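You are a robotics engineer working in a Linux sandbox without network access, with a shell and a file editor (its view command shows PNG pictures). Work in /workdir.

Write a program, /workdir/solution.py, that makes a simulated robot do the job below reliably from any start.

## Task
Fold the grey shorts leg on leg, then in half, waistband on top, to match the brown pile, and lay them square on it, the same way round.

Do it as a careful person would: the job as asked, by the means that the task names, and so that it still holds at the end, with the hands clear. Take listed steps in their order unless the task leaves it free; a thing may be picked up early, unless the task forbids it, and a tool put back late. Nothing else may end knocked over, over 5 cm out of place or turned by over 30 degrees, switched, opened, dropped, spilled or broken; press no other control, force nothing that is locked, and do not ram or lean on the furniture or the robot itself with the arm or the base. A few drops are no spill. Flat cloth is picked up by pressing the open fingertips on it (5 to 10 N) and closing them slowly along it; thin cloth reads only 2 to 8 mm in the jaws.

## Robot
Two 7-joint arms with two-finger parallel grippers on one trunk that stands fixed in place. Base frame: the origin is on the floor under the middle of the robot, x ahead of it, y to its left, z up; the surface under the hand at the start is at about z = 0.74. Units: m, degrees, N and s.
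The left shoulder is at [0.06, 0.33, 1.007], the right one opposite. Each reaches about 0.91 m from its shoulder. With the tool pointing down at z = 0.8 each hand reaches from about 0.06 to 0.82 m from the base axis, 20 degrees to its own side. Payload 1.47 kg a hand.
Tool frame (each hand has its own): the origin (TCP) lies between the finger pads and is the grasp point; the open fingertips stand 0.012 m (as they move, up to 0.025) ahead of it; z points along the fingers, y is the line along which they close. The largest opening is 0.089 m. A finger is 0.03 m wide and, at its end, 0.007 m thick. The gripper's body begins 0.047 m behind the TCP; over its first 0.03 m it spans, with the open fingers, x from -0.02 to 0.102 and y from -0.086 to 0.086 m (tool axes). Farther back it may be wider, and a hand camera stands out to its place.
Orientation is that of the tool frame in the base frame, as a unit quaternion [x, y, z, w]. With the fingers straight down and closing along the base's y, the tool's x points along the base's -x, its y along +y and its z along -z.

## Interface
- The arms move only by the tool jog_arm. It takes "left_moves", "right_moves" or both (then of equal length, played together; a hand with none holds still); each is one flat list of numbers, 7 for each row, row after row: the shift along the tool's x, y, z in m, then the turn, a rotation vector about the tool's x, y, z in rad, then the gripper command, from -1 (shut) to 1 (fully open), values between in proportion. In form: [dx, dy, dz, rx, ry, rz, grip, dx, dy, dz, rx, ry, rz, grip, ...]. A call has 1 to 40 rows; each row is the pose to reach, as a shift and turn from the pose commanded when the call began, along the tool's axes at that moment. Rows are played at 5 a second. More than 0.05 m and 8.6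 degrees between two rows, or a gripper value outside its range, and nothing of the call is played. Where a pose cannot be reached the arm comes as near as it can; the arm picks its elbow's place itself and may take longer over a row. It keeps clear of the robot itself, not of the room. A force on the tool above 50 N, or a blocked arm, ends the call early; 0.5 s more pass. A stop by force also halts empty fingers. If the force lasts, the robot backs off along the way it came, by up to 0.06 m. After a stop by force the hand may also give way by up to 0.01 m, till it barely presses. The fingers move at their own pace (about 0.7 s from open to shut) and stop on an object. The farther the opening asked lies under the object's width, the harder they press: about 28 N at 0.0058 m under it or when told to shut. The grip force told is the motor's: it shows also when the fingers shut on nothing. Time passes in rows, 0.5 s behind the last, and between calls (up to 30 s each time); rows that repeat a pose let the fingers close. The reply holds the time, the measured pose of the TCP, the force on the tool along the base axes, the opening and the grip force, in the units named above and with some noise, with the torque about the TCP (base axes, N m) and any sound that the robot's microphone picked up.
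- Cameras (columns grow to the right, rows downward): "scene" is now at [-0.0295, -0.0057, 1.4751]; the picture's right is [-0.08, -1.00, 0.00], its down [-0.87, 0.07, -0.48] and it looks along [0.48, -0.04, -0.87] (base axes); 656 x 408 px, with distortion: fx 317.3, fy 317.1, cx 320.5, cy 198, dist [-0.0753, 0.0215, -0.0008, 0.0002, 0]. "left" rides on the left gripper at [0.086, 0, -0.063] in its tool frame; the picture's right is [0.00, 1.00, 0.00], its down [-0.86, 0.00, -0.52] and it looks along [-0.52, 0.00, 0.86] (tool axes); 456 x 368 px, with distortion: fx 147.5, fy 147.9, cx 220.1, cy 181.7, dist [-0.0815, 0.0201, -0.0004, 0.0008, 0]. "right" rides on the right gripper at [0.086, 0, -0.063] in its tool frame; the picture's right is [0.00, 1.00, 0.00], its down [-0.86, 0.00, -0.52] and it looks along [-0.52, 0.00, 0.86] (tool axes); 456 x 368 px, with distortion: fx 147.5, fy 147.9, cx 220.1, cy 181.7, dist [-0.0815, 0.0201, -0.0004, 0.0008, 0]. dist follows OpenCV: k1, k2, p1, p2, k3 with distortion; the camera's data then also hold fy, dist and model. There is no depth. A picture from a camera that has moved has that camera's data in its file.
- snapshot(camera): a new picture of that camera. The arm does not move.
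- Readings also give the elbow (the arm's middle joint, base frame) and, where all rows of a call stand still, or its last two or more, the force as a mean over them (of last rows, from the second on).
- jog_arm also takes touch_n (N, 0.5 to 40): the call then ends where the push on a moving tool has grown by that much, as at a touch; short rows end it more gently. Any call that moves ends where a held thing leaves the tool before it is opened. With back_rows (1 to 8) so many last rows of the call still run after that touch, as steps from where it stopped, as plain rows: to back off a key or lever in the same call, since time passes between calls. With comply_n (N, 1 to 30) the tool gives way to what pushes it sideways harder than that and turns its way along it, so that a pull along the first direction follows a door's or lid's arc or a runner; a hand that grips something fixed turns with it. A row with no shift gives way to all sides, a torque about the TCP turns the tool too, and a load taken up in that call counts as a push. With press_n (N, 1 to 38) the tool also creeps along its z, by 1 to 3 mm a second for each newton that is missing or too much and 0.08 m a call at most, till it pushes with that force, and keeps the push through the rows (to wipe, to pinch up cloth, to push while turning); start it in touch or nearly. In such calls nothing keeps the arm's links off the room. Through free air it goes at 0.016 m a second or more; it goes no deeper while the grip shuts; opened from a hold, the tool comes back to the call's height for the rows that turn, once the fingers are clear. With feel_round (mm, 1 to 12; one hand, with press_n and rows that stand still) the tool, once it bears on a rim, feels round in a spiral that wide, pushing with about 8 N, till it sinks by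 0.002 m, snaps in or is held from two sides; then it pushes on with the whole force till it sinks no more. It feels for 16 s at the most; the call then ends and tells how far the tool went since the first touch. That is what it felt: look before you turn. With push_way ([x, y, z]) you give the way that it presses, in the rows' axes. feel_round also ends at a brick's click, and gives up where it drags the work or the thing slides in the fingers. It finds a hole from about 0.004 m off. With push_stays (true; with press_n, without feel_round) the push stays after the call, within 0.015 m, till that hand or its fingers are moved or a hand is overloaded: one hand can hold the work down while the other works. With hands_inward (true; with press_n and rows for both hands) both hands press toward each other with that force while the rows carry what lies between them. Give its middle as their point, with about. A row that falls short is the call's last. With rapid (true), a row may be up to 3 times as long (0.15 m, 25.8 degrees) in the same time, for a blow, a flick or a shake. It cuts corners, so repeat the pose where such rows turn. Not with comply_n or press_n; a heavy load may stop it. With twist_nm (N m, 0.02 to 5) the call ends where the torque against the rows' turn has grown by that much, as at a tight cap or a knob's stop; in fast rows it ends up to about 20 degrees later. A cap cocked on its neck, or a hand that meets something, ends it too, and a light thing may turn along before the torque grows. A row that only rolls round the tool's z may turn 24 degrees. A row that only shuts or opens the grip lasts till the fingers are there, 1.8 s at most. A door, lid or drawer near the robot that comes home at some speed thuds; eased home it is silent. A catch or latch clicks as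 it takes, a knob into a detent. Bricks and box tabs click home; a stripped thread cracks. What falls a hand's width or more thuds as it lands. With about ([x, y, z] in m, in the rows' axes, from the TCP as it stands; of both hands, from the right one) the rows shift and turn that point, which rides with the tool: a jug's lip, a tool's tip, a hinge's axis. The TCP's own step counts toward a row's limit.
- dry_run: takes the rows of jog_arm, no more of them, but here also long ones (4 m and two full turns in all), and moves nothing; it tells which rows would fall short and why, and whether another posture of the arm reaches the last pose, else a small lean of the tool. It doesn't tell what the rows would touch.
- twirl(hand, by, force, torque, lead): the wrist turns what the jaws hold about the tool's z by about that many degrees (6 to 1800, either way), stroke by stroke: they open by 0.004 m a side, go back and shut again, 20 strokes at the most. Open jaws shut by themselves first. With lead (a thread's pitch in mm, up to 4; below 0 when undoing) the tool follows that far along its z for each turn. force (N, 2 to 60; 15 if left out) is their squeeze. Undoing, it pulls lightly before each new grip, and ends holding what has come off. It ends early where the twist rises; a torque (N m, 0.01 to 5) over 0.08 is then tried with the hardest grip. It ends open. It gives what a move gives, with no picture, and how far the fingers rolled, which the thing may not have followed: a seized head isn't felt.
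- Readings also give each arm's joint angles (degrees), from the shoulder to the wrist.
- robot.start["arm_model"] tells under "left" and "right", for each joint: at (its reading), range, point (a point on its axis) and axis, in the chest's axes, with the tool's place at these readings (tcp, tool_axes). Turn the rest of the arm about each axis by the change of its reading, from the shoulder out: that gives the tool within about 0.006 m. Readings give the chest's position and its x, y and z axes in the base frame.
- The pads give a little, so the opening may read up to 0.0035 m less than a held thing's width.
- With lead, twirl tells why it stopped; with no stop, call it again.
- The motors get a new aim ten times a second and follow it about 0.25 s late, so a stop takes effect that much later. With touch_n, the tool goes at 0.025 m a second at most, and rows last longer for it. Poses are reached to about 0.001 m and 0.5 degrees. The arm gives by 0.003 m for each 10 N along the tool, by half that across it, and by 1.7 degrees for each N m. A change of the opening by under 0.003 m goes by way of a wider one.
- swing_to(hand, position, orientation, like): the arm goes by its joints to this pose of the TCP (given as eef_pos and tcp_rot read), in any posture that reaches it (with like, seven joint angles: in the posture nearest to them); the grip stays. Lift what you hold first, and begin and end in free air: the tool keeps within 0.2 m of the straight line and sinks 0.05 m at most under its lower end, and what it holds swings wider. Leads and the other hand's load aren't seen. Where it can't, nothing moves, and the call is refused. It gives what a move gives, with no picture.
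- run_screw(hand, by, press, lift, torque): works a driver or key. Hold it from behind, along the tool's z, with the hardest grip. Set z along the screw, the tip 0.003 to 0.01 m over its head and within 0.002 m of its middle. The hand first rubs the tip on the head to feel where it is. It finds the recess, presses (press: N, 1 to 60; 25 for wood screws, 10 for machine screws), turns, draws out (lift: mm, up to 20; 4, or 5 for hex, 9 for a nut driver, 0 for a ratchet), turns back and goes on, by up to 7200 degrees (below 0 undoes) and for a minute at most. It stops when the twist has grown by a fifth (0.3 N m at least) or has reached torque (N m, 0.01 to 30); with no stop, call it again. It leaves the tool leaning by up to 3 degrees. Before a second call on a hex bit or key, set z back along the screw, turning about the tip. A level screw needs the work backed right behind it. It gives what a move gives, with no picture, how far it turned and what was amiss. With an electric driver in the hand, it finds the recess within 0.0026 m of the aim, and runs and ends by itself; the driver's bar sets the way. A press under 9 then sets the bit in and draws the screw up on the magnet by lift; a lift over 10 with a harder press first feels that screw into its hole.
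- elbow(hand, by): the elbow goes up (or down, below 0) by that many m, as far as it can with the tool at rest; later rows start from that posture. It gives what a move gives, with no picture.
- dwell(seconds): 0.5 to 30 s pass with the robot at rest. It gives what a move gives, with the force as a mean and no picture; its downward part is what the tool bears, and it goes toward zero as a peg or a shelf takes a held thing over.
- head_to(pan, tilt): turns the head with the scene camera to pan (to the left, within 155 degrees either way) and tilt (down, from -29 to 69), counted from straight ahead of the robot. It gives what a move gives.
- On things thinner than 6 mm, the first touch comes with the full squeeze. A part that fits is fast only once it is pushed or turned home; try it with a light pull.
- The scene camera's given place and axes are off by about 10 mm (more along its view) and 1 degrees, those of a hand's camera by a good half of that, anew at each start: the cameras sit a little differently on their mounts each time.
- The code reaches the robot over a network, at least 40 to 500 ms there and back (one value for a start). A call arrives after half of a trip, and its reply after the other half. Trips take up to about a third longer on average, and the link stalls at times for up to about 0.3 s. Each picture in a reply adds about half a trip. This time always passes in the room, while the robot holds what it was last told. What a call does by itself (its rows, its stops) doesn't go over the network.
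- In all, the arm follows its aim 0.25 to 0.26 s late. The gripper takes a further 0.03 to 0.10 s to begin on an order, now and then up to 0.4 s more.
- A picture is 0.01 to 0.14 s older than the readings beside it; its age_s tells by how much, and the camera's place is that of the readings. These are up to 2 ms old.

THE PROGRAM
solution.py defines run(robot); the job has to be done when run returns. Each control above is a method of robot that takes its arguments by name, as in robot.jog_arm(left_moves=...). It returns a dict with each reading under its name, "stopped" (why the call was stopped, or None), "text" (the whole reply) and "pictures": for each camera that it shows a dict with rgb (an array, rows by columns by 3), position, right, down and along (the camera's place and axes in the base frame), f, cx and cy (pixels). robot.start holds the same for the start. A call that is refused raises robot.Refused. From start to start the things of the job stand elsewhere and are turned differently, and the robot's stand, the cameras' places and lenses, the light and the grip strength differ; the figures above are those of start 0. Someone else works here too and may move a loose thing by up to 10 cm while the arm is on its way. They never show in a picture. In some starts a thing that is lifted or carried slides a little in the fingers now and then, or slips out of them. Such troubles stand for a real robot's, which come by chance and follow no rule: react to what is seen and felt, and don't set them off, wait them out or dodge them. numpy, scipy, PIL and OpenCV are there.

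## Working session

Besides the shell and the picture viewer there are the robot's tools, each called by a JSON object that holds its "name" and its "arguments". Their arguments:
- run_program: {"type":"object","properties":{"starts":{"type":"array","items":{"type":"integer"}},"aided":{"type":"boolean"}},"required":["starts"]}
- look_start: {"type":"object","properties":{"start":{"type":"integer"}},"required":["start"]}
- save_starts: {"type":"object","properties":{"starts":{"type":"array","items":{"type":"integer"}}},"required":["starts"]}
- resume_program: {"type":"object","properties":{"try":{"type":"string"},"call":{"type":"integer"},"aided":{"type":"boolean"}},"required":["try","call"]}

Start 0 reads:
t: 0.0
left_eef_pos: [0.4316, 0.167, 1.0182]
left_tcp_rot: [0.0, 1.0, 0.0, 0.0]
left_contact_force: [-0.2, 0.6, 0.6]
left_ft_torque: [0.01, 0.01, -0.01]
left_opening: 0.0891
left_finger_force: 0.1
left_joint angles: [39.3, -14.3, -14.1, 123.0, -3.7, 71.0, -153.1]
left_elbow: [0.0506, 0.3553, 1.3051]
right_eef_pos: [0.4405, -0.1414, 1.0475]
right_tcp_rot: [0.0, 1.0, 0.0, 0.0]
right_contact_force: [0.2, -0.1, 0.7]
right_ft_torque: [0.0, 0.0, 0.0]
right_opening: 0.0886
right_finger_force: 0.1
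right_joint angles: [83.4, -17.6, -49.8, 114.7, -13.7, 77.2, -142.0]
right_elbow: [0.093, -0.3896, 1.2981]
chest position: [0.0, 0.0002, 1.0069]
chest axes: [[1.0, 0.0004, 0.0], [-0.0004, 1.0, 0.0], [0.0, 0.0, 1.0]]
head pan, tilt: [-4.5, 61.0]
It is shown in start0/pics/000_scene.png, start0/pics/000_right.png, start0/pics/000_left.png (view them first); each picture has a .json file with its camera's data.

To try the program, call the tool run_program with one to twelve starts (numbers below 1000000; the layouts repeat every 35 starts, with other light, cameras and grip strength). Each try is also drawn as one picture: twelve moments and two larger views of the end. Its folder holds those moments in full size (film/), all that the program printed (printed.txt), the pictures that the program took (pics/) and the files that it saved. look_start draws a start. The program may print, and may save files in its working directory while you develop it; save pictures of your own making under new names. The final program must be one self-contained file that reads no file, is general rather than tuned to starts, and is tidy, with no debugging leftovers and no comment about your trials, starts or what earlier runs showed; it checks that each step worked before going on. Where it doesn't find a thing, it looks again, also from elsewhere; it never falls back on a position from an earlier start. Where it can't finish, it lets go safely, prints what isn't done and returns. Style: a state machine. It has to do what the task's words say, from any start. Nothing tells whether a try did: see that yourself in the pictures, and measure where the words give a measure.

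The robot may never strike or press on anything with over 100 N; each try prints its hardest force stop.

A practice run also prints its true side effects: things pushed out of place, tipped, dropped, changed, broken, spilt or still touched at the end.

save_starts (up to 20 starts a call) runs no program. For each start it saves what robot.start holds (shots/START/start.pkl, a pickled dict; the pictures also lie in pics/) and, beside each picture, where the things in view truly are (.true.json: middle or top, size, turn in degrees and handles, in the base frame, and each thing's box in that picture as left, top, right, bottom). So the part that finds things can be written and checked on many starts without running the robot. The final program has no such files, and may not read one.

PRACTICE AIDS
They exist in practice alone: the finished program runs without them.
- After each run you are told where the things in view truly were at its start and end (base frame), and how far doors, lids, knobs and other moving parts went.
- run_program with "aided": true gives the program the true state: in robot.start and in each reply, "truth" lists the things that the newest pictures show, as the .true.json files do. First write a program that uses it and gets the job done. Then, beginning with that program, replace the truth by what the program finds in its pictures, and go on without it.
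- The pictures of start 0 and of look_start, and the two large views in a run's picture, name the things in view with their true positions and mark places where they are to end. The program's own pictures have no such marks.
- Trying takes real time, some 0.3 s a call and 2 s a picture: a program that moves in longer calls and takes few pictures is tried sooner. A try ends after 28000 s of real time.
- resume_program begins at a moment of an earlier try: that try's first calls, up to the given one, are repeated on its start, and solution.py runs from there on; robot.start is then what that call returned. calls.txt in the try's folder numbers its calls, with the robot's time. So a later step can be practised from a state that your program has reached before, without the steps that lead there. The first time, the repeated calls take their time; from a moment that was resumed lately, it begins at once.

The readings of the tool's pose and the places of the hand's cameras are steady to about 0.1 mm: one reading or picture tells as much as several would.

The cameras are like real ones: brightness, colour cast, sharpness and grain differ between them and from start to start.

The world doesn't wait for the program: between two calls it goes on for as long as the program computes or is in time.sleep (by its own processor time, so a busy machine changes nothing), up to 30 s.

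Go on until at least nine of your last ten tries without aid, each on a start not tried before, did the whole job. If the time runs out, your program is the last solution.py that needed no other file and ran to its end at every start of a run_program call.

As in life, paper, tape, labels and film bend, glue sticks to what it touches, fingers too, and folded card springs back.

```bash
cd /workdir; ls -laR . | head -50; cat start0/pics/*.json; nproc; free -g; python3 -c "import cv2, scipy, numpy; print(cv2.__version__, scipy.__version__, numpy.__version__)"
```

```text
.:
total 16
drwxr-xr-x  4 agent agent 4096 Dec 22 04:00 .
drwxr-xr-x 22 root  root  4096 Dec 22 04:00 ..
drwxr-xr-x  2 agent agent 4096 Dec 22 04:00 pics
drwxr-xr-x  3 agent agent 4096 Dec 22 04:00 start0

./pics:
total 8
drwxr-xr-x 2 agent agent 4096 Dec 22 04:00 .
drwxr-xr-x 4 agent agent 4096 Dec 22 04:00 ..

./start0:
total 12
drwxr-xr-x 3 agent agent 4096 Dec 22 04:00 .
drwxr-xr-x 4 agent agent 4096 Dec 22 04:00 ..
drwxr-xr-x 2 agent agent 4096 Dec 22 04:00 pics

./start0/pics:
total 692
drwxr-xr-x 2 agent agent   4096 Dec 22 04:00 .
drwxr-xr-x 3 agent agent   4096 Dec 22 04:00 ..
-rw-r--r-- 1 agent agent    275 Jan  1  1970 000_left.json
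-rw-r--r-- 1 agent agent 179832 Jan  1  1970 000_left.png
-rw-r--r-- 1 agent agent    269 Jan  1  1970 000_right.json
-rw-r--r-- 1 agent agent 193103 Jan  1  1970 000_right.png
-rw-r--r-- 1 agent agent    279 Jan  1  1970 000_scene.json
-rw-r--r-- 1 agent agent 310917 Jan  1  1970 000_scene.png
{"position": [0.3453, 0.1675, 1.0818], "right": [-0.0003, 1.0, -0.0001], "down": [0.8563, 0.0004, 0.5164], "along": [0.5164, 0.0001, -0.8563], "f": 147.5, "cx": 220.1, "cy": 181.7, "fy": 147.9, "dist": [-0.0815, 0.0201, -0.0004, 0.0008, 0], "model": "radial", "age_s": 0.032}{"position": [0.3551, -0.1413, 1.1108], "right": [0.0, 1.0, -0.0001], "down": [0.8566, -0.0, 0.516], "along": [0.516, -0.0001, -0.8566], "f": 147.5, "cx": 220.1, "cy": 181.7, "fy": 147.9, "dist": [-0.0815, 0.0201, -0.0004, 0.0008, 0], "model": "radial", "age_s": 0.047}{"position": [-0.0295, -0.0057, 1.4751], "right": [-0.0786, -0.9969, 0.0], "down": [-0.872, 0.0688, -0.4846], "along": [0.4831, -0.0381, -0.8747], "f": 317.3, "cx": 320.5, "cy": 198.0, "fy": 317.1, "dist": [-0.0753, 0.0215, -0.0008, 0.0002, 0], "model": "radial", "age_s": 0.035}2
               total        used        free      shared  buff/cache   available
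Mem:               3           0           3           0           0           3
Swap:              0           0           0
4.12.0 1.16.1 2.3.5
```

View /workdir/start0/pics/000_scene.png

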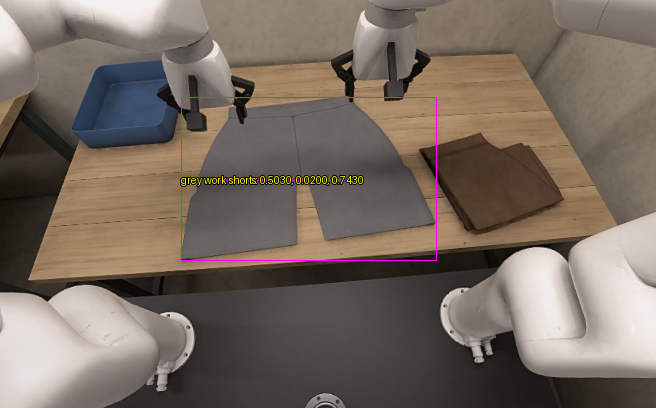

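View /workdir/start0/pics/000_right.png

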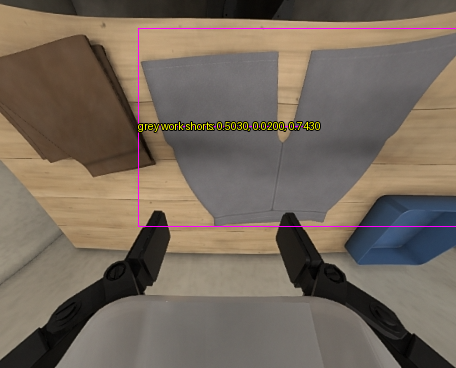

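View /workdir/start0/pics/000_left.png

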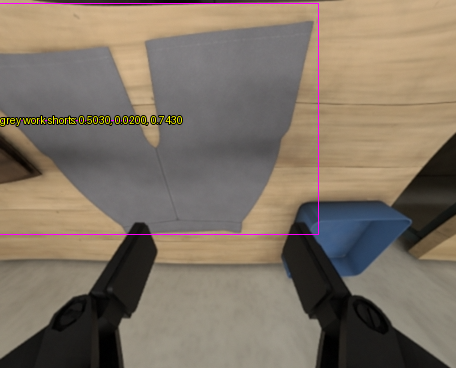

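{"name": "save_starts", "arguments": {"starts": [0,1,2,3,4,5,6,7,8,9,10,11,12,13,14,15,16,17,18,19]}}

```text
shots/0: start.pkl, pics/000_scene.true.json, pics/000_right.true.json, pics/000_left.true.json
shots/1: start.pkl, pics/000_scene.true.json, pics/000_right.true.json, pics/000_left.true.json
shots/2: start.pkl, pics/000_scene.true.json, pics/000_right.true.json, pics/000_left.true.json
shots/3: start.pkl, pics/000_scene.true.json, pics/000_right.true.json, pics/000_left.true.json
shots/4: start.pkl, pics/000_scene.true.json, pics/000_right.true.json, pics/000_left.true.json
shots/5: start.pkl, pics/000_scene.true.json, pics/000_right.true.json, pics/000_left.true.json
shots/6: start.pkl, pics/000_scene.true.json, pics/000_right.true.json, pics/000_left.true.json
shots/7: start.pkl, pics/000_scene.true.json, pics/000_right.true.json, pics/000_left.true.json
shots/8: start.pkl, pics/000_scene.true.json, pics/000_right.true.json, pics/000_left.true.json
shots/9: start.pkl, pics/000_scene.true.json, pics/000_right.true.json, pics/000_left.true.json
shots/10: start.pkl, pics/000_scene.true.json, pics/000_right.true.json, pics/000_left.true.json
shots/11: start.pkl, pics/000_scene.true.json, pics/000_right.true.json, pics/000_left.true.json
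shots/12: start.pkl, pics/000_scene.true.json, pics/000_right.true.json, pics/000_left.true.json
shots/13: start.pkl, pics/000_scene.true.json, pics/000_right.true.json, pics/000_left.true.json
shots/14: start.pkl, pics/000_scene.true.json, pics/000_right.true.json, pics/000_left.true.json
shots/15: start.pkl, pics/000_scene.true.json, pics/000_right.true.json, pics/000_left.true.json
shots/16: start.pkl, pics/000_scene.true.json, pics/000_right.true.json, pics/000_left.true.json
shots/17: start.pkl, pics/000_scene.true.json, pics/000_right.true.json, pics/000_left.true.json
shots/18: start.pkl, pics/000_scene.true.json, pics/000_right.true.json, pics/000_left.true.json
shots/19: start.pkl, pics/000_scene.true.json, pics/000_right.true.json, pics/000_left.true.json
```

{"name": "look_start", "arguments": {"start": 1}}

```text
t: 0.0
left_eef_pos: [0.4851, 0.2239, 0.9939]
left_tcp_rot: [-0.001, 1.0, 0.0, 0.001]
left_contact_force: [0.5, -0.1, -0.6]
left_ft_torque: [0.01, -0.02, -0.02]
left_opening: 0.0888
left_finger_force: 0.0
left_joint angles: [94.5, -26.1, -70.0, 119.0, -25.7, 72.2, -145.1]
left_elbow: [0.1168, 0.437, 1.2777]
right_eef_pos: [0.4366, -0.1536, 1.0098]
right_tcp_rot: [-0.001, 1.0, 0.0, 0.0]
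right_contact_force: [0.8, -1.0, 0.9]
right_ft_torque: [0.03, 0.01, 0.0]
right_opening: 0.0888
right_finger_force: 0.0
right_joint angles: [83.3, -19.9, -51.3, 121.8, -16.3, 71.7, -141.1]
right_elbow: [0.0939, -0.4044, 1.2952]
chest position: [-0.0001, -0.0, 1.0071]
chest axes: [[1.0, 0.0004, 0.0], [-0.0004, 1.0, 0.0], [0.0, 0.0, 1.0]]
head pan, tilt: [6.8, 61.3]
pictures: runs/002_start1/pics/000_scene.png, runs/002_start1/pics/000_right.png, runs/002_start1/pics/000_left.png
```

{"name": "save_starts", "arguments": {"starts": [20,21,22,23,24,25,26,27,28,29,30,31,32,33,34]}}

```text
shots/20: start.pkl, pics/000_scene.true.json, pics/000_right.true.json, pics/000_left.true.json
shots/21: start.pkl, pics/000_scene.true.json, pics/000_right.true.json, pics/000_left.true.json
shots/22: start.pkl, pics/000_scene.true.json, pics/000_right.true.json, pics/000_left.true.json
shots/23: start.pkl, pics/000_scene.true.json, pics/000_right.true.json, pics/000_left.true.json
shots/24: start.pkl, pics/000_scene.true.json, pics/000_right.true.json, pics/000_left.true.json
shots/25: start.pkl, pics/000_scene.true.json, pics/000_right.true.json, pics/000_left.true.json
shots/26: start.pkl, pics/000_scene.true.json, pics/000_right.true.json, pics/000_left.true.json
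shots/27: start.pkl, pics/000_scene.true.json, pics/000_right.true.json, pics/000_left.true.json
shots/28: start.pkl, pics/000_scene.true.json, pics/000_right.true.json, pics/000_left.true.json
shots/29: start.pkl, pics/000_scene.true.json, pics/000_right.true.json, pics/000_left.true.json
shots/30: start.pkl, pics/000_scene.true.json, pics/000_right.true.json, pics/000_left.true.json
shots/31: start.pkl, pics/000_scene.true.json, pics/000_right.true.json, pics/000_left.true.json
shots/32: start.pkl, pics/000_scene.true.json, pics/000_right.true.json, pics/000_left.true.json
shots/33: start.pkl, pics/000_scene.true.json, pics/000_right.true.json, pics/000_left.true.json
shots/34: start.pkl, pics/000_scene.true.json, pics/000_right.true.json, pics/000_left.true.json
```

```bash
cd /workdir; ls -R shots/0 runs; cat shots/0/pics/*.true.json; python3 -c "
import pickle
s=pickle.load(open('shots/0/start.pkl','rb'))
def show(d,ind=0):
    for k,v in d.items():
        if isinstance(v,dict): print(' '*ind,k); show(v,ind+2)
        elif hasattr(v,'shape') and v.size>30: print(' '*ind,k,v.shape,v.dtype)
        else: print(' '*ind,k,repr(v))
show(s)
"
```

```text
runs:
002_start1

runs/002_start1:
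pics

runs/002_start1/pics:
000_left.json
000_left.png
000_right.json
000_right.png
000_scene.json
000_scene.png

shots/0:
pics
start.pkl

shots/0/pics:
000_left.json
000_left.png
000_left.true.json
000_right.json
000_right.png
000_right.true.json
000_scene.json
000_scene.png
000_scene.true.json
{"time_s": 0.0, "things": [{"name": "grey work shorts", "centre": [0.503, 0.02, 0.743], "corners": [[0.244, 0.32, 0.746], [0.288, -0.313, 0.746], [0.758, -0.161, 0.747], [0.73, 0.231, 0.751]], "top_z": 0.758, "own_corners": [[0.244, 0.32, 0.746], [0.288, -0.313, 0.746], [0.758, -0.161, 0.747], [0.73, 0.231, 0.751]], "lies_open": 1.0, "neck": [0.744, 0.037, 0.742], "box": [-37, 3, 318, 234]}]}{"time_s": 0.0, "things": [{"name": "grey work shorts", "centre": [0.503, 0.02, 0.743], "corners": [[0.244, 0.32, 0.746], [0.288, -0.313, 0.746], [0.758, -0.161, 0.747], [0.73, 0.231, 0.751]], "top_z": 0.758, "own_corners": [[0.244, 0.32, 0.746], [0.288, -0.313, 0.746], [0.758, -0.161, 0.747], [0.73, 0.231, 0.751]], "lies_open": 1.0, "neck": [0.744, 0.037, 0.742], "box": [138, 28, 472, 226]}]}{"time_s": 0.0, "things": [{"name": "grey work shorts", "centre": [0.503, 0.02, 0.743], "corners": [[0.244, 0.32, 0.746], [0.288, -0.313, 0.746], [0.758, -0.161, 0.747], [0.73, 0.231, 0.751]], "top_z": 0.758, "own_corners": [[0.244, 0.32, 0.746], [0.288, -0.313, 0.746], [0.758, -0.161, 0.747], [0.73, 0.231, 0.751]], "lies_open": 1.0, "neck": [0.744, 0.037, 0.742], "box": [181, 97, 436, 260]}]} stopped None
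 text 't: 0.0\nleft_eef_pos: [0.4316, 0.167, 1.0182]\nleft_tcp_rot: [0.0, 1.0, 0.0, 0.0]\nleft_contact_force: [-0.2, 0.6, 0.6]\nleft_ft_torque: [0.01, 0.01, -0.01]\nleft_opening: 0.0891\nleft_finger_force: 0.1\nleft_joint angles: [39.3, -14.3, -14.1, 123.0, -3.7, 71.0, -153.1]\nleft_elbow: [0.0506, 0.3553, 1.3051]\nright_eef_pos: [0.4405, -0.1414, 1.0475]\nright_tcp_rot: [0.0, 1.0, 0.0, 0.0]\nright_contact_force: [0.2, -0.1, 0.7]\nright_ft_torque: [0.0, 0.0, 0.0]\nright_opening: 0.0886\nright_finger_force: 0.1\nright_joint angles: [83.4, -17.6, -49.8, 114.7, -13.7, 77.2, -142.0]\nright_elbow: [0.093, -0.3896, 1.2981]\nchest position: [0.0, 0.0002, 1.0069]\nchest axes: [[1.0, 0.0004, 0.0], [-0.0004, 1.0, 0.0], [0.0, 0.0, 1.0]]\nhead pan, tilt: [-4.5, 61.0]'
 t 0.0
 left_eef_pos [0.4316, 0.167, 1.0182]
 left_tcp_rot [0.0, 1.0, 0.0, 0.0]
 left_contact_force [-0.2, 0.6, 0.6]
 left_ft_torque [0.01, 0.01, -0.01]
 left_opening 0.0891
 left_finger_force 0.1
 left_joint angles [39.3, -14.3, -14.1, 123.0, -3.7, 71.0, -153.1]
 left_elbow [0.0506, 0.3553, 1.3051]
 right_eef_pos [0.4405, -0.1414, 1.0475]
 right_tcp_rot [0.0, 1.0, 0.0, 0.0]
 right_contact_force [0.2, -0.1, 0.7]
 right_ft_torque [0.0, 0.0, 0.0]
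 right_opening 0.0886
 right_finger_force 0.1
 right_joint angles [83.4, -17.6, -49.8, 114.7, -13.7, 77.2, -142.0]
 right_elbow [0.093, -0.3896, 1.2981]
 chest position [0.0, 0.0002, 1.0069]
 chest axes [[1.0, 0.0004, 0.0], [-0.0004, 1.0, 0.0], [0.0, 0.0, 1.0]]
 head pan, tilt [-4.5, 61.0]
 pictures
   scene
     position array([-0.0295, -0.0057,  1.4751])
     right array([-0.0786, -0.9969,  0.    ])
     down array([-0.872 ,  0.0688, -0.4846])
     along array([ 0.4831, -0.0381, -0.8747])
     f 317.3
     cx 320.5
     cy 198.0
     fy 317.1
     dist array([-0.0753,  0.0215, -0.0008,  0.0002,  0.    ])
     model 'radial'
     age_s 0.035
     rgb (408, 656, 3) uint8
   right
     position array([ 0.3551, -0.1413,  1.1108])
     right array([ 0.e+00,  1.e+00, -1.e-04])
     down array([ 0.8566, -0.    ,  0.516 ])
     along array([ 5.160e-01, -1.000e-04, -8.566e-01])
     f 147.5
     cx 220.1
     cy 181.7
     fy 147.9
     dist array([-0.0815,  0.0201, -0.0004,  0.0008,  0.    ])
     model 'radial'
     age_s 0.047
     rgb (368, 456, 3) uint8
   left
     position array([0.3453, 0.1675, 1.0818])
     right array([-3.e-04,  1.e+00, -1.e-04])
     down array([8.563e-01, 4.000e-04, 5.164e-01])
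     along array([ 5.164e-01,  1.000e-04, -8.563e-01])
     f 147.5
     cx 220.1
     cy 181.7
     fy 147.9
     dist array([-0.0815,  0.0201, -0.0004,  0.0008,  0.    ])
     model 'radial'
     age_s 0.032
     rgb (368, 456, 3) uint8
 arm_model
   left
     at [39.35, -14.32, -14.11, 122.98, -3.66, 70.96, -153.13]
     range [[-175.0, 175.0], [-116.0, 118.0], [-175.0, 175.0], [-3.0, 181.0], [-175.0, 175.0], [-95.0, 178.0], [-175.0, 175.0]]
     point [[0.06, 0.33, 0.0], [0.06, 0.33, 0.0], [0.004, 0.3759, 0.2839], [0.0502, 0.3546, 0.2965], [0.3638, 0.2013, 0.2579], [0.3638, 0.2013, 0.2579], [0.4316, 0.167, 0.1609]]
     axis [[0.0, 0.0, -1.0], [0.634, 0.7733, 0.0], [0.1913, -0.1568, -0.9689], [0.4322, 0.8998, -0.0603], [-0.8434, 0.427, 0.3262], [0.4517, 0.8922, 0.0001], [0.0, -0.0001, 1.0]]
     slides [False, False, False, False, False, False, False]
     tcp [0.4316, 0.167, 0.0111]
     tool_axes [[-1.0, -0.0004, 0.0], [-0.0004, 1.0, 0.0001], [0.0, 0.0001, -1.0]]
   right
     at [83.39, -17.59, -49.76, 114.72, -13.68, 77.22, -141.95]
     range [[-175.0, 175.0], [-116.0, 118.0], [-175.0, 175.0], [-3.0, 181.0], [-175.0, 175.0], [-95.0, 178.0], [-175.0, 175.0]]
     point [[0.06, -0.33, 0.0], [0.06, -0.33, 0.0], [0.0498, -0.418, 0.2793], [0.0933, -0.3905, 0.2895], [0.3807, -0.1887, 0.2872], [0.3807, -0.1887, 0.2872], [0.4406, -0.1418, 0.1902]]
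     axis [[0.0, 0.0, 1.0], [-0.9933, 0.1152, 0.0], [-0.0348, -0.3002, 0.9532], [-0.5578, 0.7972, 0.2307], [0.7678, 0.6013, -0.2213], [-0.6165, 0.7873, 0.0001], [-0.0001, 0.0001, -1.0]]
     slides [False, False, False, False, False, False, False]
     tcp [0.4405, -0.1418, 0.0404]
     tool_axes [[-1.0, -0.0003, 0.0001], [-0.0003, 1.0, 0.0001], [-0.0001, 0.0001, -1.0]]
```

```bash
cd /workdir; mkdir -p dev out; cat > dev/mont.py <<'E'
import pickle, numpy as np, cv2, json
ims=[]
for i in range(35):
    s=pickle.load(open(f'shots/{i}/start.pkl','rb'))
    im=s['pictures']['scene']['rgb'][:,:,::-1].copy()
    cv2.putText(im,str(i),(10,390),0,1,(0,255,255),2)
    ims.append(im)
    t=json.load(open(f'shots/{i}/pics/000_scene.true.json'))
    print(i,[(x['name'],x['centre'],x.get('own_corners'),x.get('top_z')) for x in t['things']], s['head pan, tilt'])
ims.append(np.zeros_like(ims[0]))
for k in range(4):
    a=ims[k*9:k*9+9]
    cv2.imwrite(f'out/m{k}.png',np.vstack([np.hstack(a[r*3:r*3+3]) for r in range(3)]))
E
python3 dev/mont.py
```

```text
0 [('grey work shorts', [0.503, 0.02, 0.743], [[0.244, 0.32, 0.746], [0.288, -0.313, 0.746], [0.758, -0.161, 0.747], [0.73, 0.231, 0.751]], 0.758)] [-4.5, 61.0]
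1 [('grey work shorts', [0.503, 0.02, 0.743], [[0.244, 0.32, 0.746], [0.288, -0.313, 0.746], [0.758, -0.161, 0.747], [0.73, 0.231, 0.751]], 0.758)] [6.8, 61.3]
2 [('grey work shorts', [0.553, 0.07, 0.743], [[0.294, 0.37, 0.746], [0.338, -0.263, 0.746], [0.808, -0.111, 0.747], [0.78, 0.281, 0.751]], 0.758)] [6.4, 57.6]
3 [('grey work shorts', [0.503, 0.02, 0.743], [[0.244, 0.32, 0.746], [0.288, -0.313, 0.746], [0.758, -0.161, 0.747], [0.73, 0.231, 0.751]], 0.758)] [-4.6, 60.7]
4 [('grey work shorts', [0.503, 0.02, 0.743], [[0.244, 0.32, 0.746], [0.288, -0.313, 0.746], [0.758, -0.161, 0.747], [0.73, 0.231, 0.751]], 0.758), ('folded brown shorts', [0.496, -0.514, 0.764], None, None), ('folded brown shorts', [0.502, -0.508, 0.748], None, None)] [4.9, 61.3]
5 [('grey work shorts', [0.503, 0.02, 0.743], [[0.244, 0.32, 0.746], [0.288, -0.313, 0.746], [0.758, -0.161, 0.747], [0.73, 0.231, 0.751]], 0.758), ('folded brown shorts', [0.522, -0.528, 0.764], None, None), ('folded brown shorts', [0.528, -0.522, 0.748], None, None)] [-5.4, 61.7]
6 [('grey work shorts', [0.553, 0.07, 0.743], [[0.293, 0.37, 0.746], [0.338, -0.263, 0.746], [0.808, -0.111, 0.747], [0.78, 0.281, 0.751]], 0.758)] [9.9, 58.7]
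7 [('grey work shorts', [0.503, 0.02, 0.743], [[0.244, 0.32, 0.746], [0.288, -0.313, 0.746], [0.758, -0.161, 0.747], [0.73, 0.231, 0.751]], 0.758)] [-4.2, 60.7]
8 [('grey work shorts', [0.503, 0.02, 0.743], [[0.244, 0.32, 0.746], [0.288, -0.313, 0.746], [0.758, -0.161, 0.747], [0.73, 0.231, 0.751]], 0.758), ('folded brown shorts', [0.506, -0.485, 0.764], None, None), ('folded brown shorts', [0.511, -0.479, 0.748], None, None)] [8.6, 62.0]
9 [('grey work shorts', [0.503, 0.07, 0.743], [[0.244, 0.37, 0.746], [0.288, -0.263, 0.746], [0.758, -0.111, 0.747], [0.73, 0.281, 0.751]], 0.758)] [2.9, 59.2]
10 [('grey work shorts', [0.503, 0.02, 0.743], [[0.244, 0.32, 0.746], [0.288, -0.313, 0.746], [0.758, -0.161, 0.747], [0.73, 0.231, 0.751]], 0.758), ('folded brown shorts', [0.473, -0.492, 0.764], None, None), ('folded brown shorts', [0.477, -0.486, 0.748], None, None)] [-6.2, 61.8]
11 [('grey work shorts', [0.503, 0.02, 0.743], [[0.244, 0.32, 0.746], [0.288, -0.313, 0.746], [0.758, -0.161, 0.747], [0.73, 0.231, 0.751]], 0.758), ('folded brown shorts', [0.454, -0.537, 0.764], None, None), ('folded brown shorts', [0.458, -0.53, 0.748], None, None)] [8.8, 61.8]
12 [('grey work shorts', [0.503, 0.02, 0.743], [[0.244, 0.32, 0.746], [0.288, -0.313, 0.746], [0.758, -0.161, 0.747], [0.73, 0.231, 0.751]], 0.758), ('folded brown shorts', [0.466, -0.531, 0.764], None, None), ('folded brown shorts', [0.47, -0.523, 0.748], None, None)] [0.2, 58.9]
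13 [('grey work shorts', [0.503, 0.02, 0.743], [[0.244, 0.32, 0.746], [0.288, -0.313, 0.746], [0.758, -0.161, 0.747], [0.73, 0.231, 0.751]], 0.758), ('folded brown shorts', [0.503, -0.488, 0.764], None, None), ('folded brown shorts', [0.508, -0.482, 0.748], None, None)] [-11.2, 61.9]
14 [('grey work shorts', [0.503, 0.07, 0.743], [[0.244, 0.37, 0.746], [0.288, -0.263, 0.746], [0.758, -0.111, 0.747], [0.73, 0.281, 0.751]], 0.758)] [-2.0, 61.2]
15 [('grey work shorts', [0.503, 0.02, 0.743], [[0.244, 0.32, 0.746], [0.288, -0.313, 0.746], [0.758, -0.161, 0.747], [0.73, 0.231, 0.751]], 0.758)] [11.1, 60.3]
16 [('grey work shorts', [0.503, 0.02, 0.743], [[0.244, 0.32, 0.746], [0.288, -0.313, 0.746], [0.758, -0.161, 0.747], [0.73, 0.231, 0.751]], 0.758), ('folded brown shorts', [0.39, -0.505, 0.764], None, None), ('folded brown shorts', [0.396, -0.499, 0.748], None, None)] [2.8, 59.7]
17 [('grey work shorts', [0.503, 0.02, 0.743], [[0.244, 0.32, 0.746], [0.288, -0.313, 0.746], [0.758, -0.161, 0.747], [0.73, 0.231, 0.751]], 0.758), ('folded brown shorts', [0.523, -0.489, 0.764], None, None)] [4.7, 61.2]
18 [('grey work shorts', [0.503, -0.03, 0.743], [[0.244, 0.27, 0.746], [0.288, -0.363, 0.746], [0.758, -0.211, 0.747], [0.73, 0.181, 0.751]], 0.758), ('folded brown shorts', [0.494, -0.59, 0.764], None, None), ('folded brown shorts', [0.497, -0.583, 0.748], None, None)] [-10.7, 61.6]
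19 [('grey work shorts', [0.503, -0.08, 0.743], [[0.244, 0.22, 0.746], [0.288, -0.413, 0.746], [0.758, -0.261, 0.747], [0.73, 0.131, 0.751]], 0.758)] [-9.7, 57.9]
20 [('grey work shorts', [0.503, 0.02, 0.743], [[0.244, 0.32, 0.746], [0.288, -0.313, 0.746], [0.758, -0.161, 0.747], [0.73, 0.231, 0.751]], 0.758)] [1.5, 59.5]
21 [('grey work shorts', [0.503, 0.02, 0.743], [[0.244, 0.32, 0.746], [0.288, -0.313, 0.746], [0.758, -0.161, 0.747], [0.73, 0.231, 0.751]], 0.758), ('folded brown shorts', [0.455, -0.493, 0.764], None, None), ('folded brown shorts', [0.461, -0.487, 0.748], None, None)] [7.4, 61.5]
22 [('grey work shorts', [0.503, 0.02, 0.743], [[0.244, 0.32, 0.746], [0.288, -0.313, 0.746], [0.758, -0.161, 0.747], [0.73, 0.231, 0.751]], 0.758)] [-0.2, 59.0]
23 [('grey work shorts', [0.503, 0.02, 0.743], [[0.244, 0.32, 0.746], [0.288, -0.313, 0.746], [0.758, -0.161, 0.747], [0.73, 0.231, 0.751]], 0.758), ('folded brown shorts', [0.455, -0.5, 0.764], None, None), ('folded brown shorts', [0.461, -0.495, 0.748], None, None)] [-8.3, 62.9]
24 [('grey work shorts', [0.553, 0.07, 0.743], [[0.293, 0.37, 0.746], [0.338, -0.263, 0.746], [0.808, -0.111, 0.747], [0.78, 0.281, 0.751]], 0.758), ('folded brown shorts', [0.515, -0.463, 0.764], None, None), ('folded brown shorts', [0.522, -0.458, 0.748], None, None)] [-1.8, 57.9]
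25 [('grey work shorts', [0.503, 0.02, 0.743], [[0.244, 0.32, 0.746], [0.288, -0.313, 0.746], [0.758, -0.161, 0.747], [0.73, 0.231, 0.751]], 0.758), ('folded brown shorts', [0.472, -0.528, 0.764], None, None)] [6.1, 60.7]
26 [('grey work shorts', [0.503, 0.02, 0.743], [[0.244, 0.32, 0.746], [0.288, -0.313, 0.746], [0.758, -0.161, 0.747], [0.73, 0.231, 0.751]], 0.758)] [-9.5, 63.5]
27 [('grey work shorts', [0.503, 0.02, 0.743], [[0.244, 0.32, 0.746], [0.288, -0.313, 0.746], [0.758, -0.161, 0.747], [0.73, 0.231, 0.751]], 0.758), ('folded brown shorts', [0.473, -0.527, 0.764], None, None), ('folded brown shorts', [0.48, -0.522, 0.748], None, None)] [1.2, 59.3]
28 [('grey work shorts', [0.503, 0.12, 0.743], [[0.243, 0.42, 0.746], [0.288, -0.213, 0.746], [0.758, -0.061, 0.747], [0.73, 0.331, 0.751]], 0.758), ('folded brown shorts', [0.467, -0.395, 0.764], None, None), ('folded brown shorts', [0.472, -0.388, 0.748], None, None)] [7.3, 56.7]
29 [('grey work shorts', [0.503, 0.02, 0.743], [[0.244, 0.32, 0.746], [0.288, -0.313, 0.746], [0.758, -0.161, 0.747], [0.73, 0.231, 0.751]], 0.758), ('folded brown shorts', [0.5, -0.505, 0.764], None, None), ('folded brown shorts', [0.507, -0.5, 0.748], None, None)] [-1.3, 59.5]
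30 [('grey work shorts', [0.503, 0.02, 0.743], [[0.244, 0.32, 0.746], [0.288, -0.313, 0.746], [0.758, -0.161, 0.747], [0.73, 0.231, 0.751]], 0.758), ('folded brown shorts', [0.45, -0.534, 0.764], None, None), ('folded brown shorts', [0.454, -0.527, 0.748], None, None)] [1.2, 59.8]
31 [('grey work shorts', [0.503, 0.02, 0.743], [[0.244, 0.32, 0.746], [0.288, -0.313, 0.746], [0.758, -0.161, 0.747], [0.73, 0.231, 0.751]], 0.758)] [-4.9, 68.8]
32 [('grey work shorts', [0.503, 0.02, 0.743], [[0.244, 0.32, 0.746], [0.288, -0.313, 0.746], [0.758, -0.161, 0.747], [0.73, 0.231, 0.751]], 0.758), ('folded brown shorts', [0.534, -0.532, 0.764], None, None), ('folded brown shorts', [0.537, -0.524, 0.748], None, None)] [3.8, 61.1]
33 [('grey work shorts', [0.503, 0.07, 0.743], [[0.244, 0.37, 0.746], [0.288, -0.263, 0.746], [0.758, -0.111, 0.747], [0.73, 0.281, 0.751]], 0.758), ('folded brown shorts', [0.42, -0.463, 0.764], None, None), ('folded brown shorts', [0.425, -0.456, 0.748], None, None)] [11.4, 53.0]
34 [('grey work shorts', [0.503, 0.07, 0.743], [[0.243, 0.37, 0.746], [0.288, -0.263, 0.746], [0.758, -0.111, 0.747], [0.73, 0.281, 0.751]], 0.758), ('folded brown shorts', [0.475, -0.472, 0.764], None, None), ('folded brown shorts', [0.479, -0.464, 0.748], None, None)] [12.1, 61.4]
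```

View /workdir/out/m0.png

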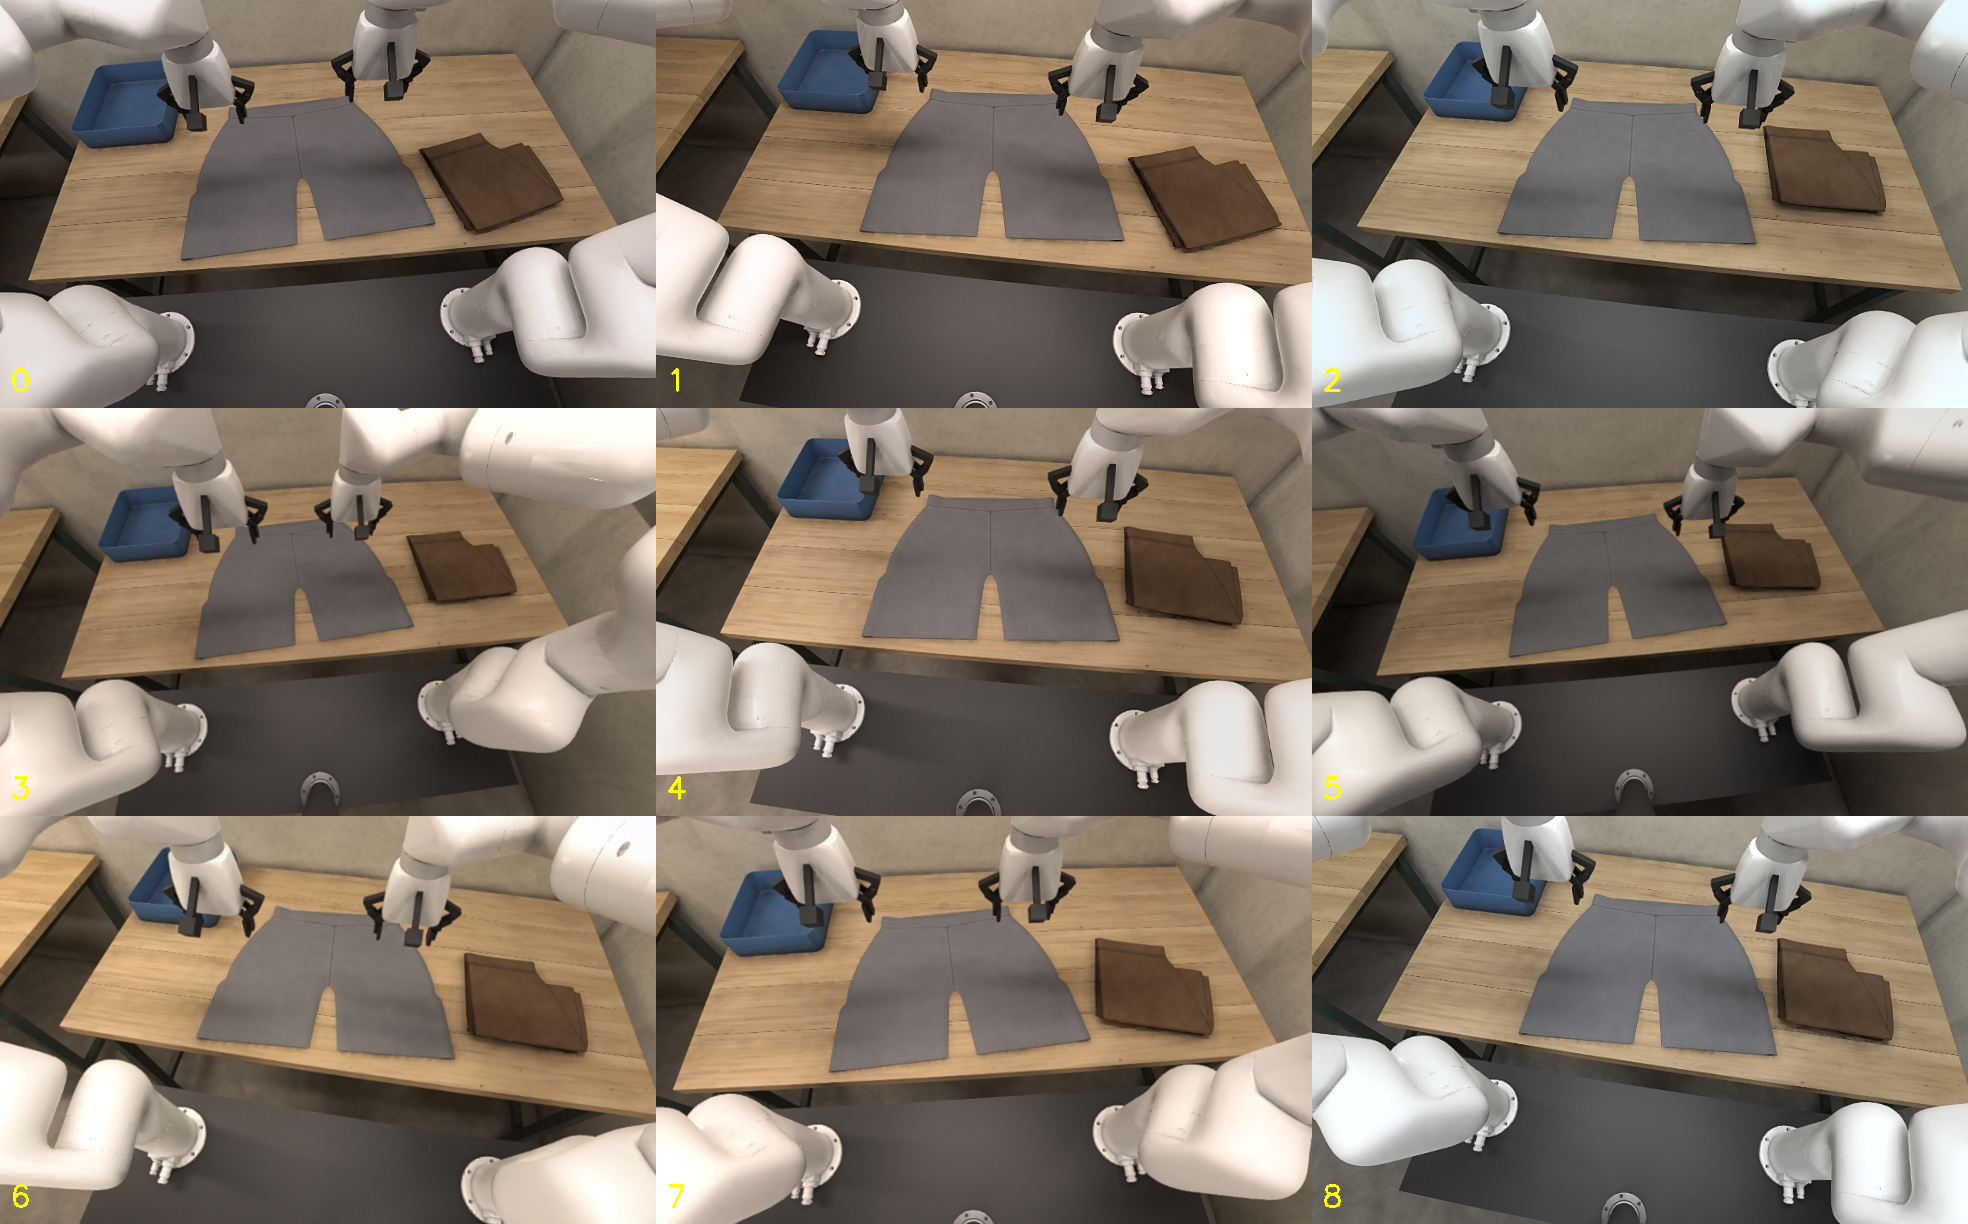

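View /workdir/out/m1.png

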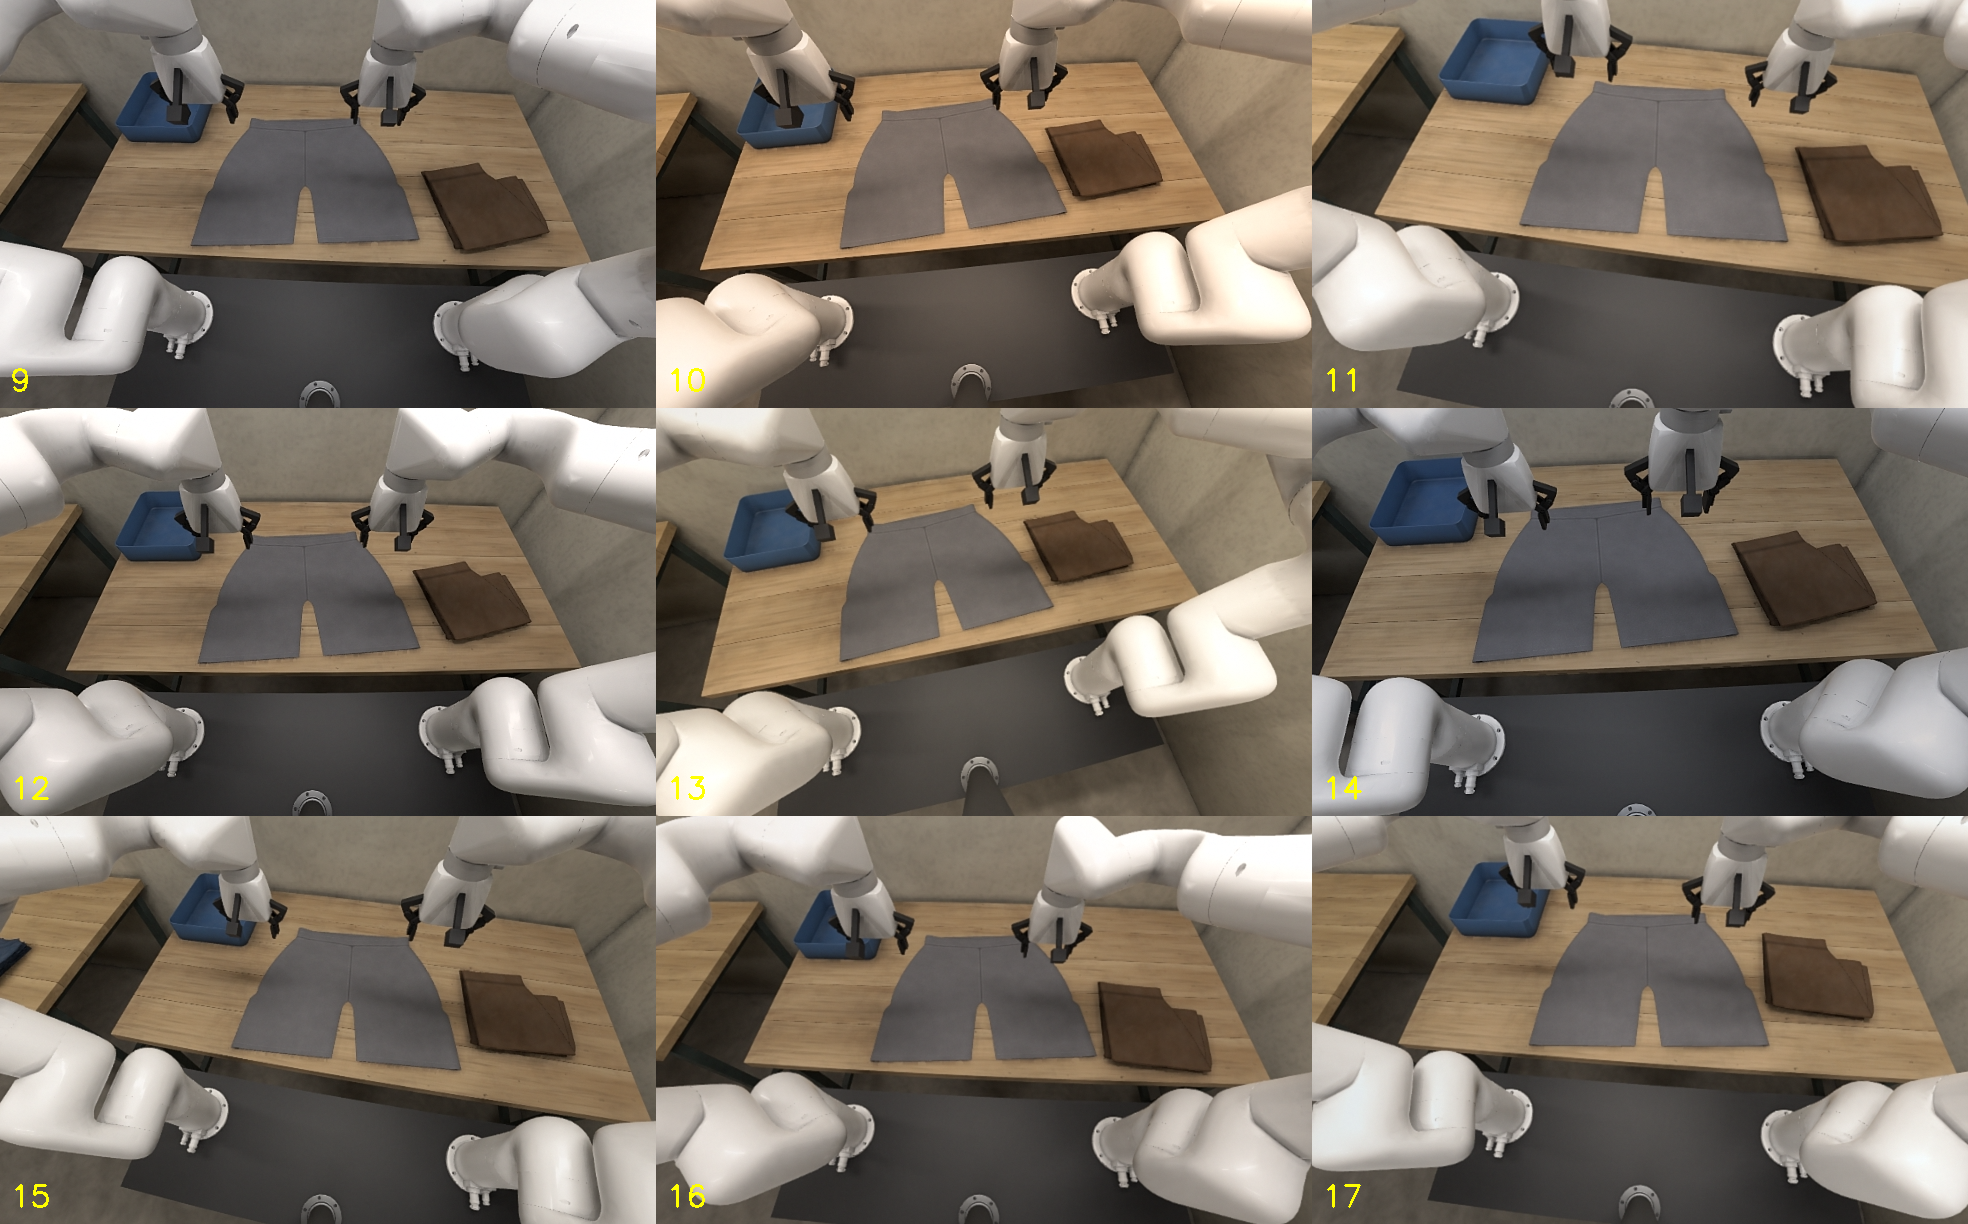

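```bash
cd /workdir; cat > dev/geo.py <<'E'
import pickle, numpy as np, cv2, json
def project(cam,P):
    d=P-np.asarray(cam['position'])
    x=d@np.asarray(cam['right']);y=d@np.asarray(cam['down']);z=d@np.asarray(cam['along'])
    z=np.where(z<1e-3,1e-3,z)
    x=x/z;y=y/z
    k1,k2,p1,p2,k3=cam['dist']
    r2=x*x+y*y
    s=1+k1*r2+k2*r2*r2+k3*r2**3
    u=x*s+2*p1*x*y+p2*(r2+2*x*x); v=y*s+p1*(r2+2*y*y)+2*p2*x*y
    return cam['f']*u+cam['cx'],cam['fy']*v+cam['cy']
def ortho(cam,z=0.745,x0=0.15,x1=0.95,y0=-0.8,y1=0.6,res=0.001,grid=True):
    xs=np.arange(x1,x0,-res); ys=np.arange(y1,y0,-res)
    X,Y=np.meshgrid(xs,ys,indexing='ij')
    u,v=project(cam,np.stack([X,Y,np.full_like(X,z)],-1))
    im=cv2.remap(cam['rgb'],u.astype(np.float32),v.astype(np.float32),cv2.INTER_CUBIC)[:,:,::-1].copy()
    if grid:
        for x in np.arange(np.ceil(x0*10)/10,x1,0.1):
            for y in np.arange(np.ceil(y0*10)/10,y1,0.1):
                cv2.drawMarker(im,(int(round((y1-y)/res)),int(round((x1-x)/res))),(0,255,255),0,6,1)
            cv2.putText(im,f'{x:.1f}',(2,int((x1-x)/res)),0,0.4,(0,255,255))
        for y in np.arange(np.ceil(y0*10)/10,y1,0.1):
            cv2.putText(im,f'{y:.1f}',(int((y1-y)/res),12),0,0.4,(0,255,255))
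    return im
def load(png):
    cam=json.load(open(png[:-4]+'.json')); cam['rgb']=cv2.imread(png)[:,:,::-1].copy(); return cam
E
cd /workdir; python3 -c "
import sys; sys.path.insert(0,'dev')
from geo import *
s=pickle.load(open('shots/4/start.pkl','rb'))
a=ortho(s['pictures']['scene']); b=ortho(s['pictures']['right'])
cv2.imwrite('out/o.png',np.vstack([a,b]))
"; cat shots/4/pics/000_scene.true.json; cat shots/16/pics/000_scene.true.json;  cat shots/*/pics/*.true.json | grep -o '"name": "[^"]*"' | sort | uniq -c
```

```text
{"time_s": 0.0, "things": [{"name": "grey work shorts", "centre": [0.503, 0.02, 0.743], "corners": [[0.244, 0.32, 0.746], [0.288, -0.313, 0.746], [0.758, -0.161, 0.747], [0.73, 0.231, 0.751]], "top_z": 0.758, "own_corners": [[0.244, 0.32, 0.746], [0.288, -0.313, 0.746], [0.758, -0.161, 0.747], [0.73, 0.231, 0.751]], "lies_open": 1.0, "neck": [0.744, 0.037, 0.742], "box": [205, 87, 464, 233]}, {"name": "folded brown shorts", "centre": [0.496, -0.514, 0.764], "size": [0.317, 0.278, 0.016], "yaw": -95.0, "tilt": 0, "foot_top_z": [0.756, 0.772], "box": [470, 118, 587, 217]}, {"name": "folded brown shorts", "centre": [0.502, -0.508, 0.748], "size": [0.317, 0.278, 0.016], "yaw": -98.0, "tilt": 0, "foot_top_z": [0.74, 0.756], "box": [468, 119, 576, 219]}]}{"time_s": 0.0, "things": [{"name": "grey work shorts", "centre": [0.503, 0.02, 0.743], "corners": [[0.244, 0.32, 0.746], [0.288, -0.313, 0.746], [0.758, -0.161, 0.747], [0.73, 0.231, 0.751]], "top_z": 0.758, "own_corners": [[0.244, 0.32, 0.746], [0.288, -0.313, 0.746], [0.758, -0.161, 0.747], [0.73, 0.231, 0.751]], "lies_open": 1.0, "neck": [0.744, 0.037, 0.742], "box": [214, 119, 440, 246]}, {"name": "folded brown shorts", "centre": [0.39, -0.505, 0.764], "size": [0.317, 0.278, 0.016], "yaw": -94.0, "tilt":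 0, "foot_top_z": [0.756, 0.772], "box": [443, 166, 557, 257]}, {"name": "folded brown shorts", "centre": [0.396, -0.499, 0.748], "size": [0.317, 0.278, 0.016], "yaw": -97.0, "tilt": 0, "foot_top_z": [0.74, 0.756], "box": [441, 166, 547, 259]}]}    120 "name": "folded brown shorts"
    105 "name": "grey work shorts"
```

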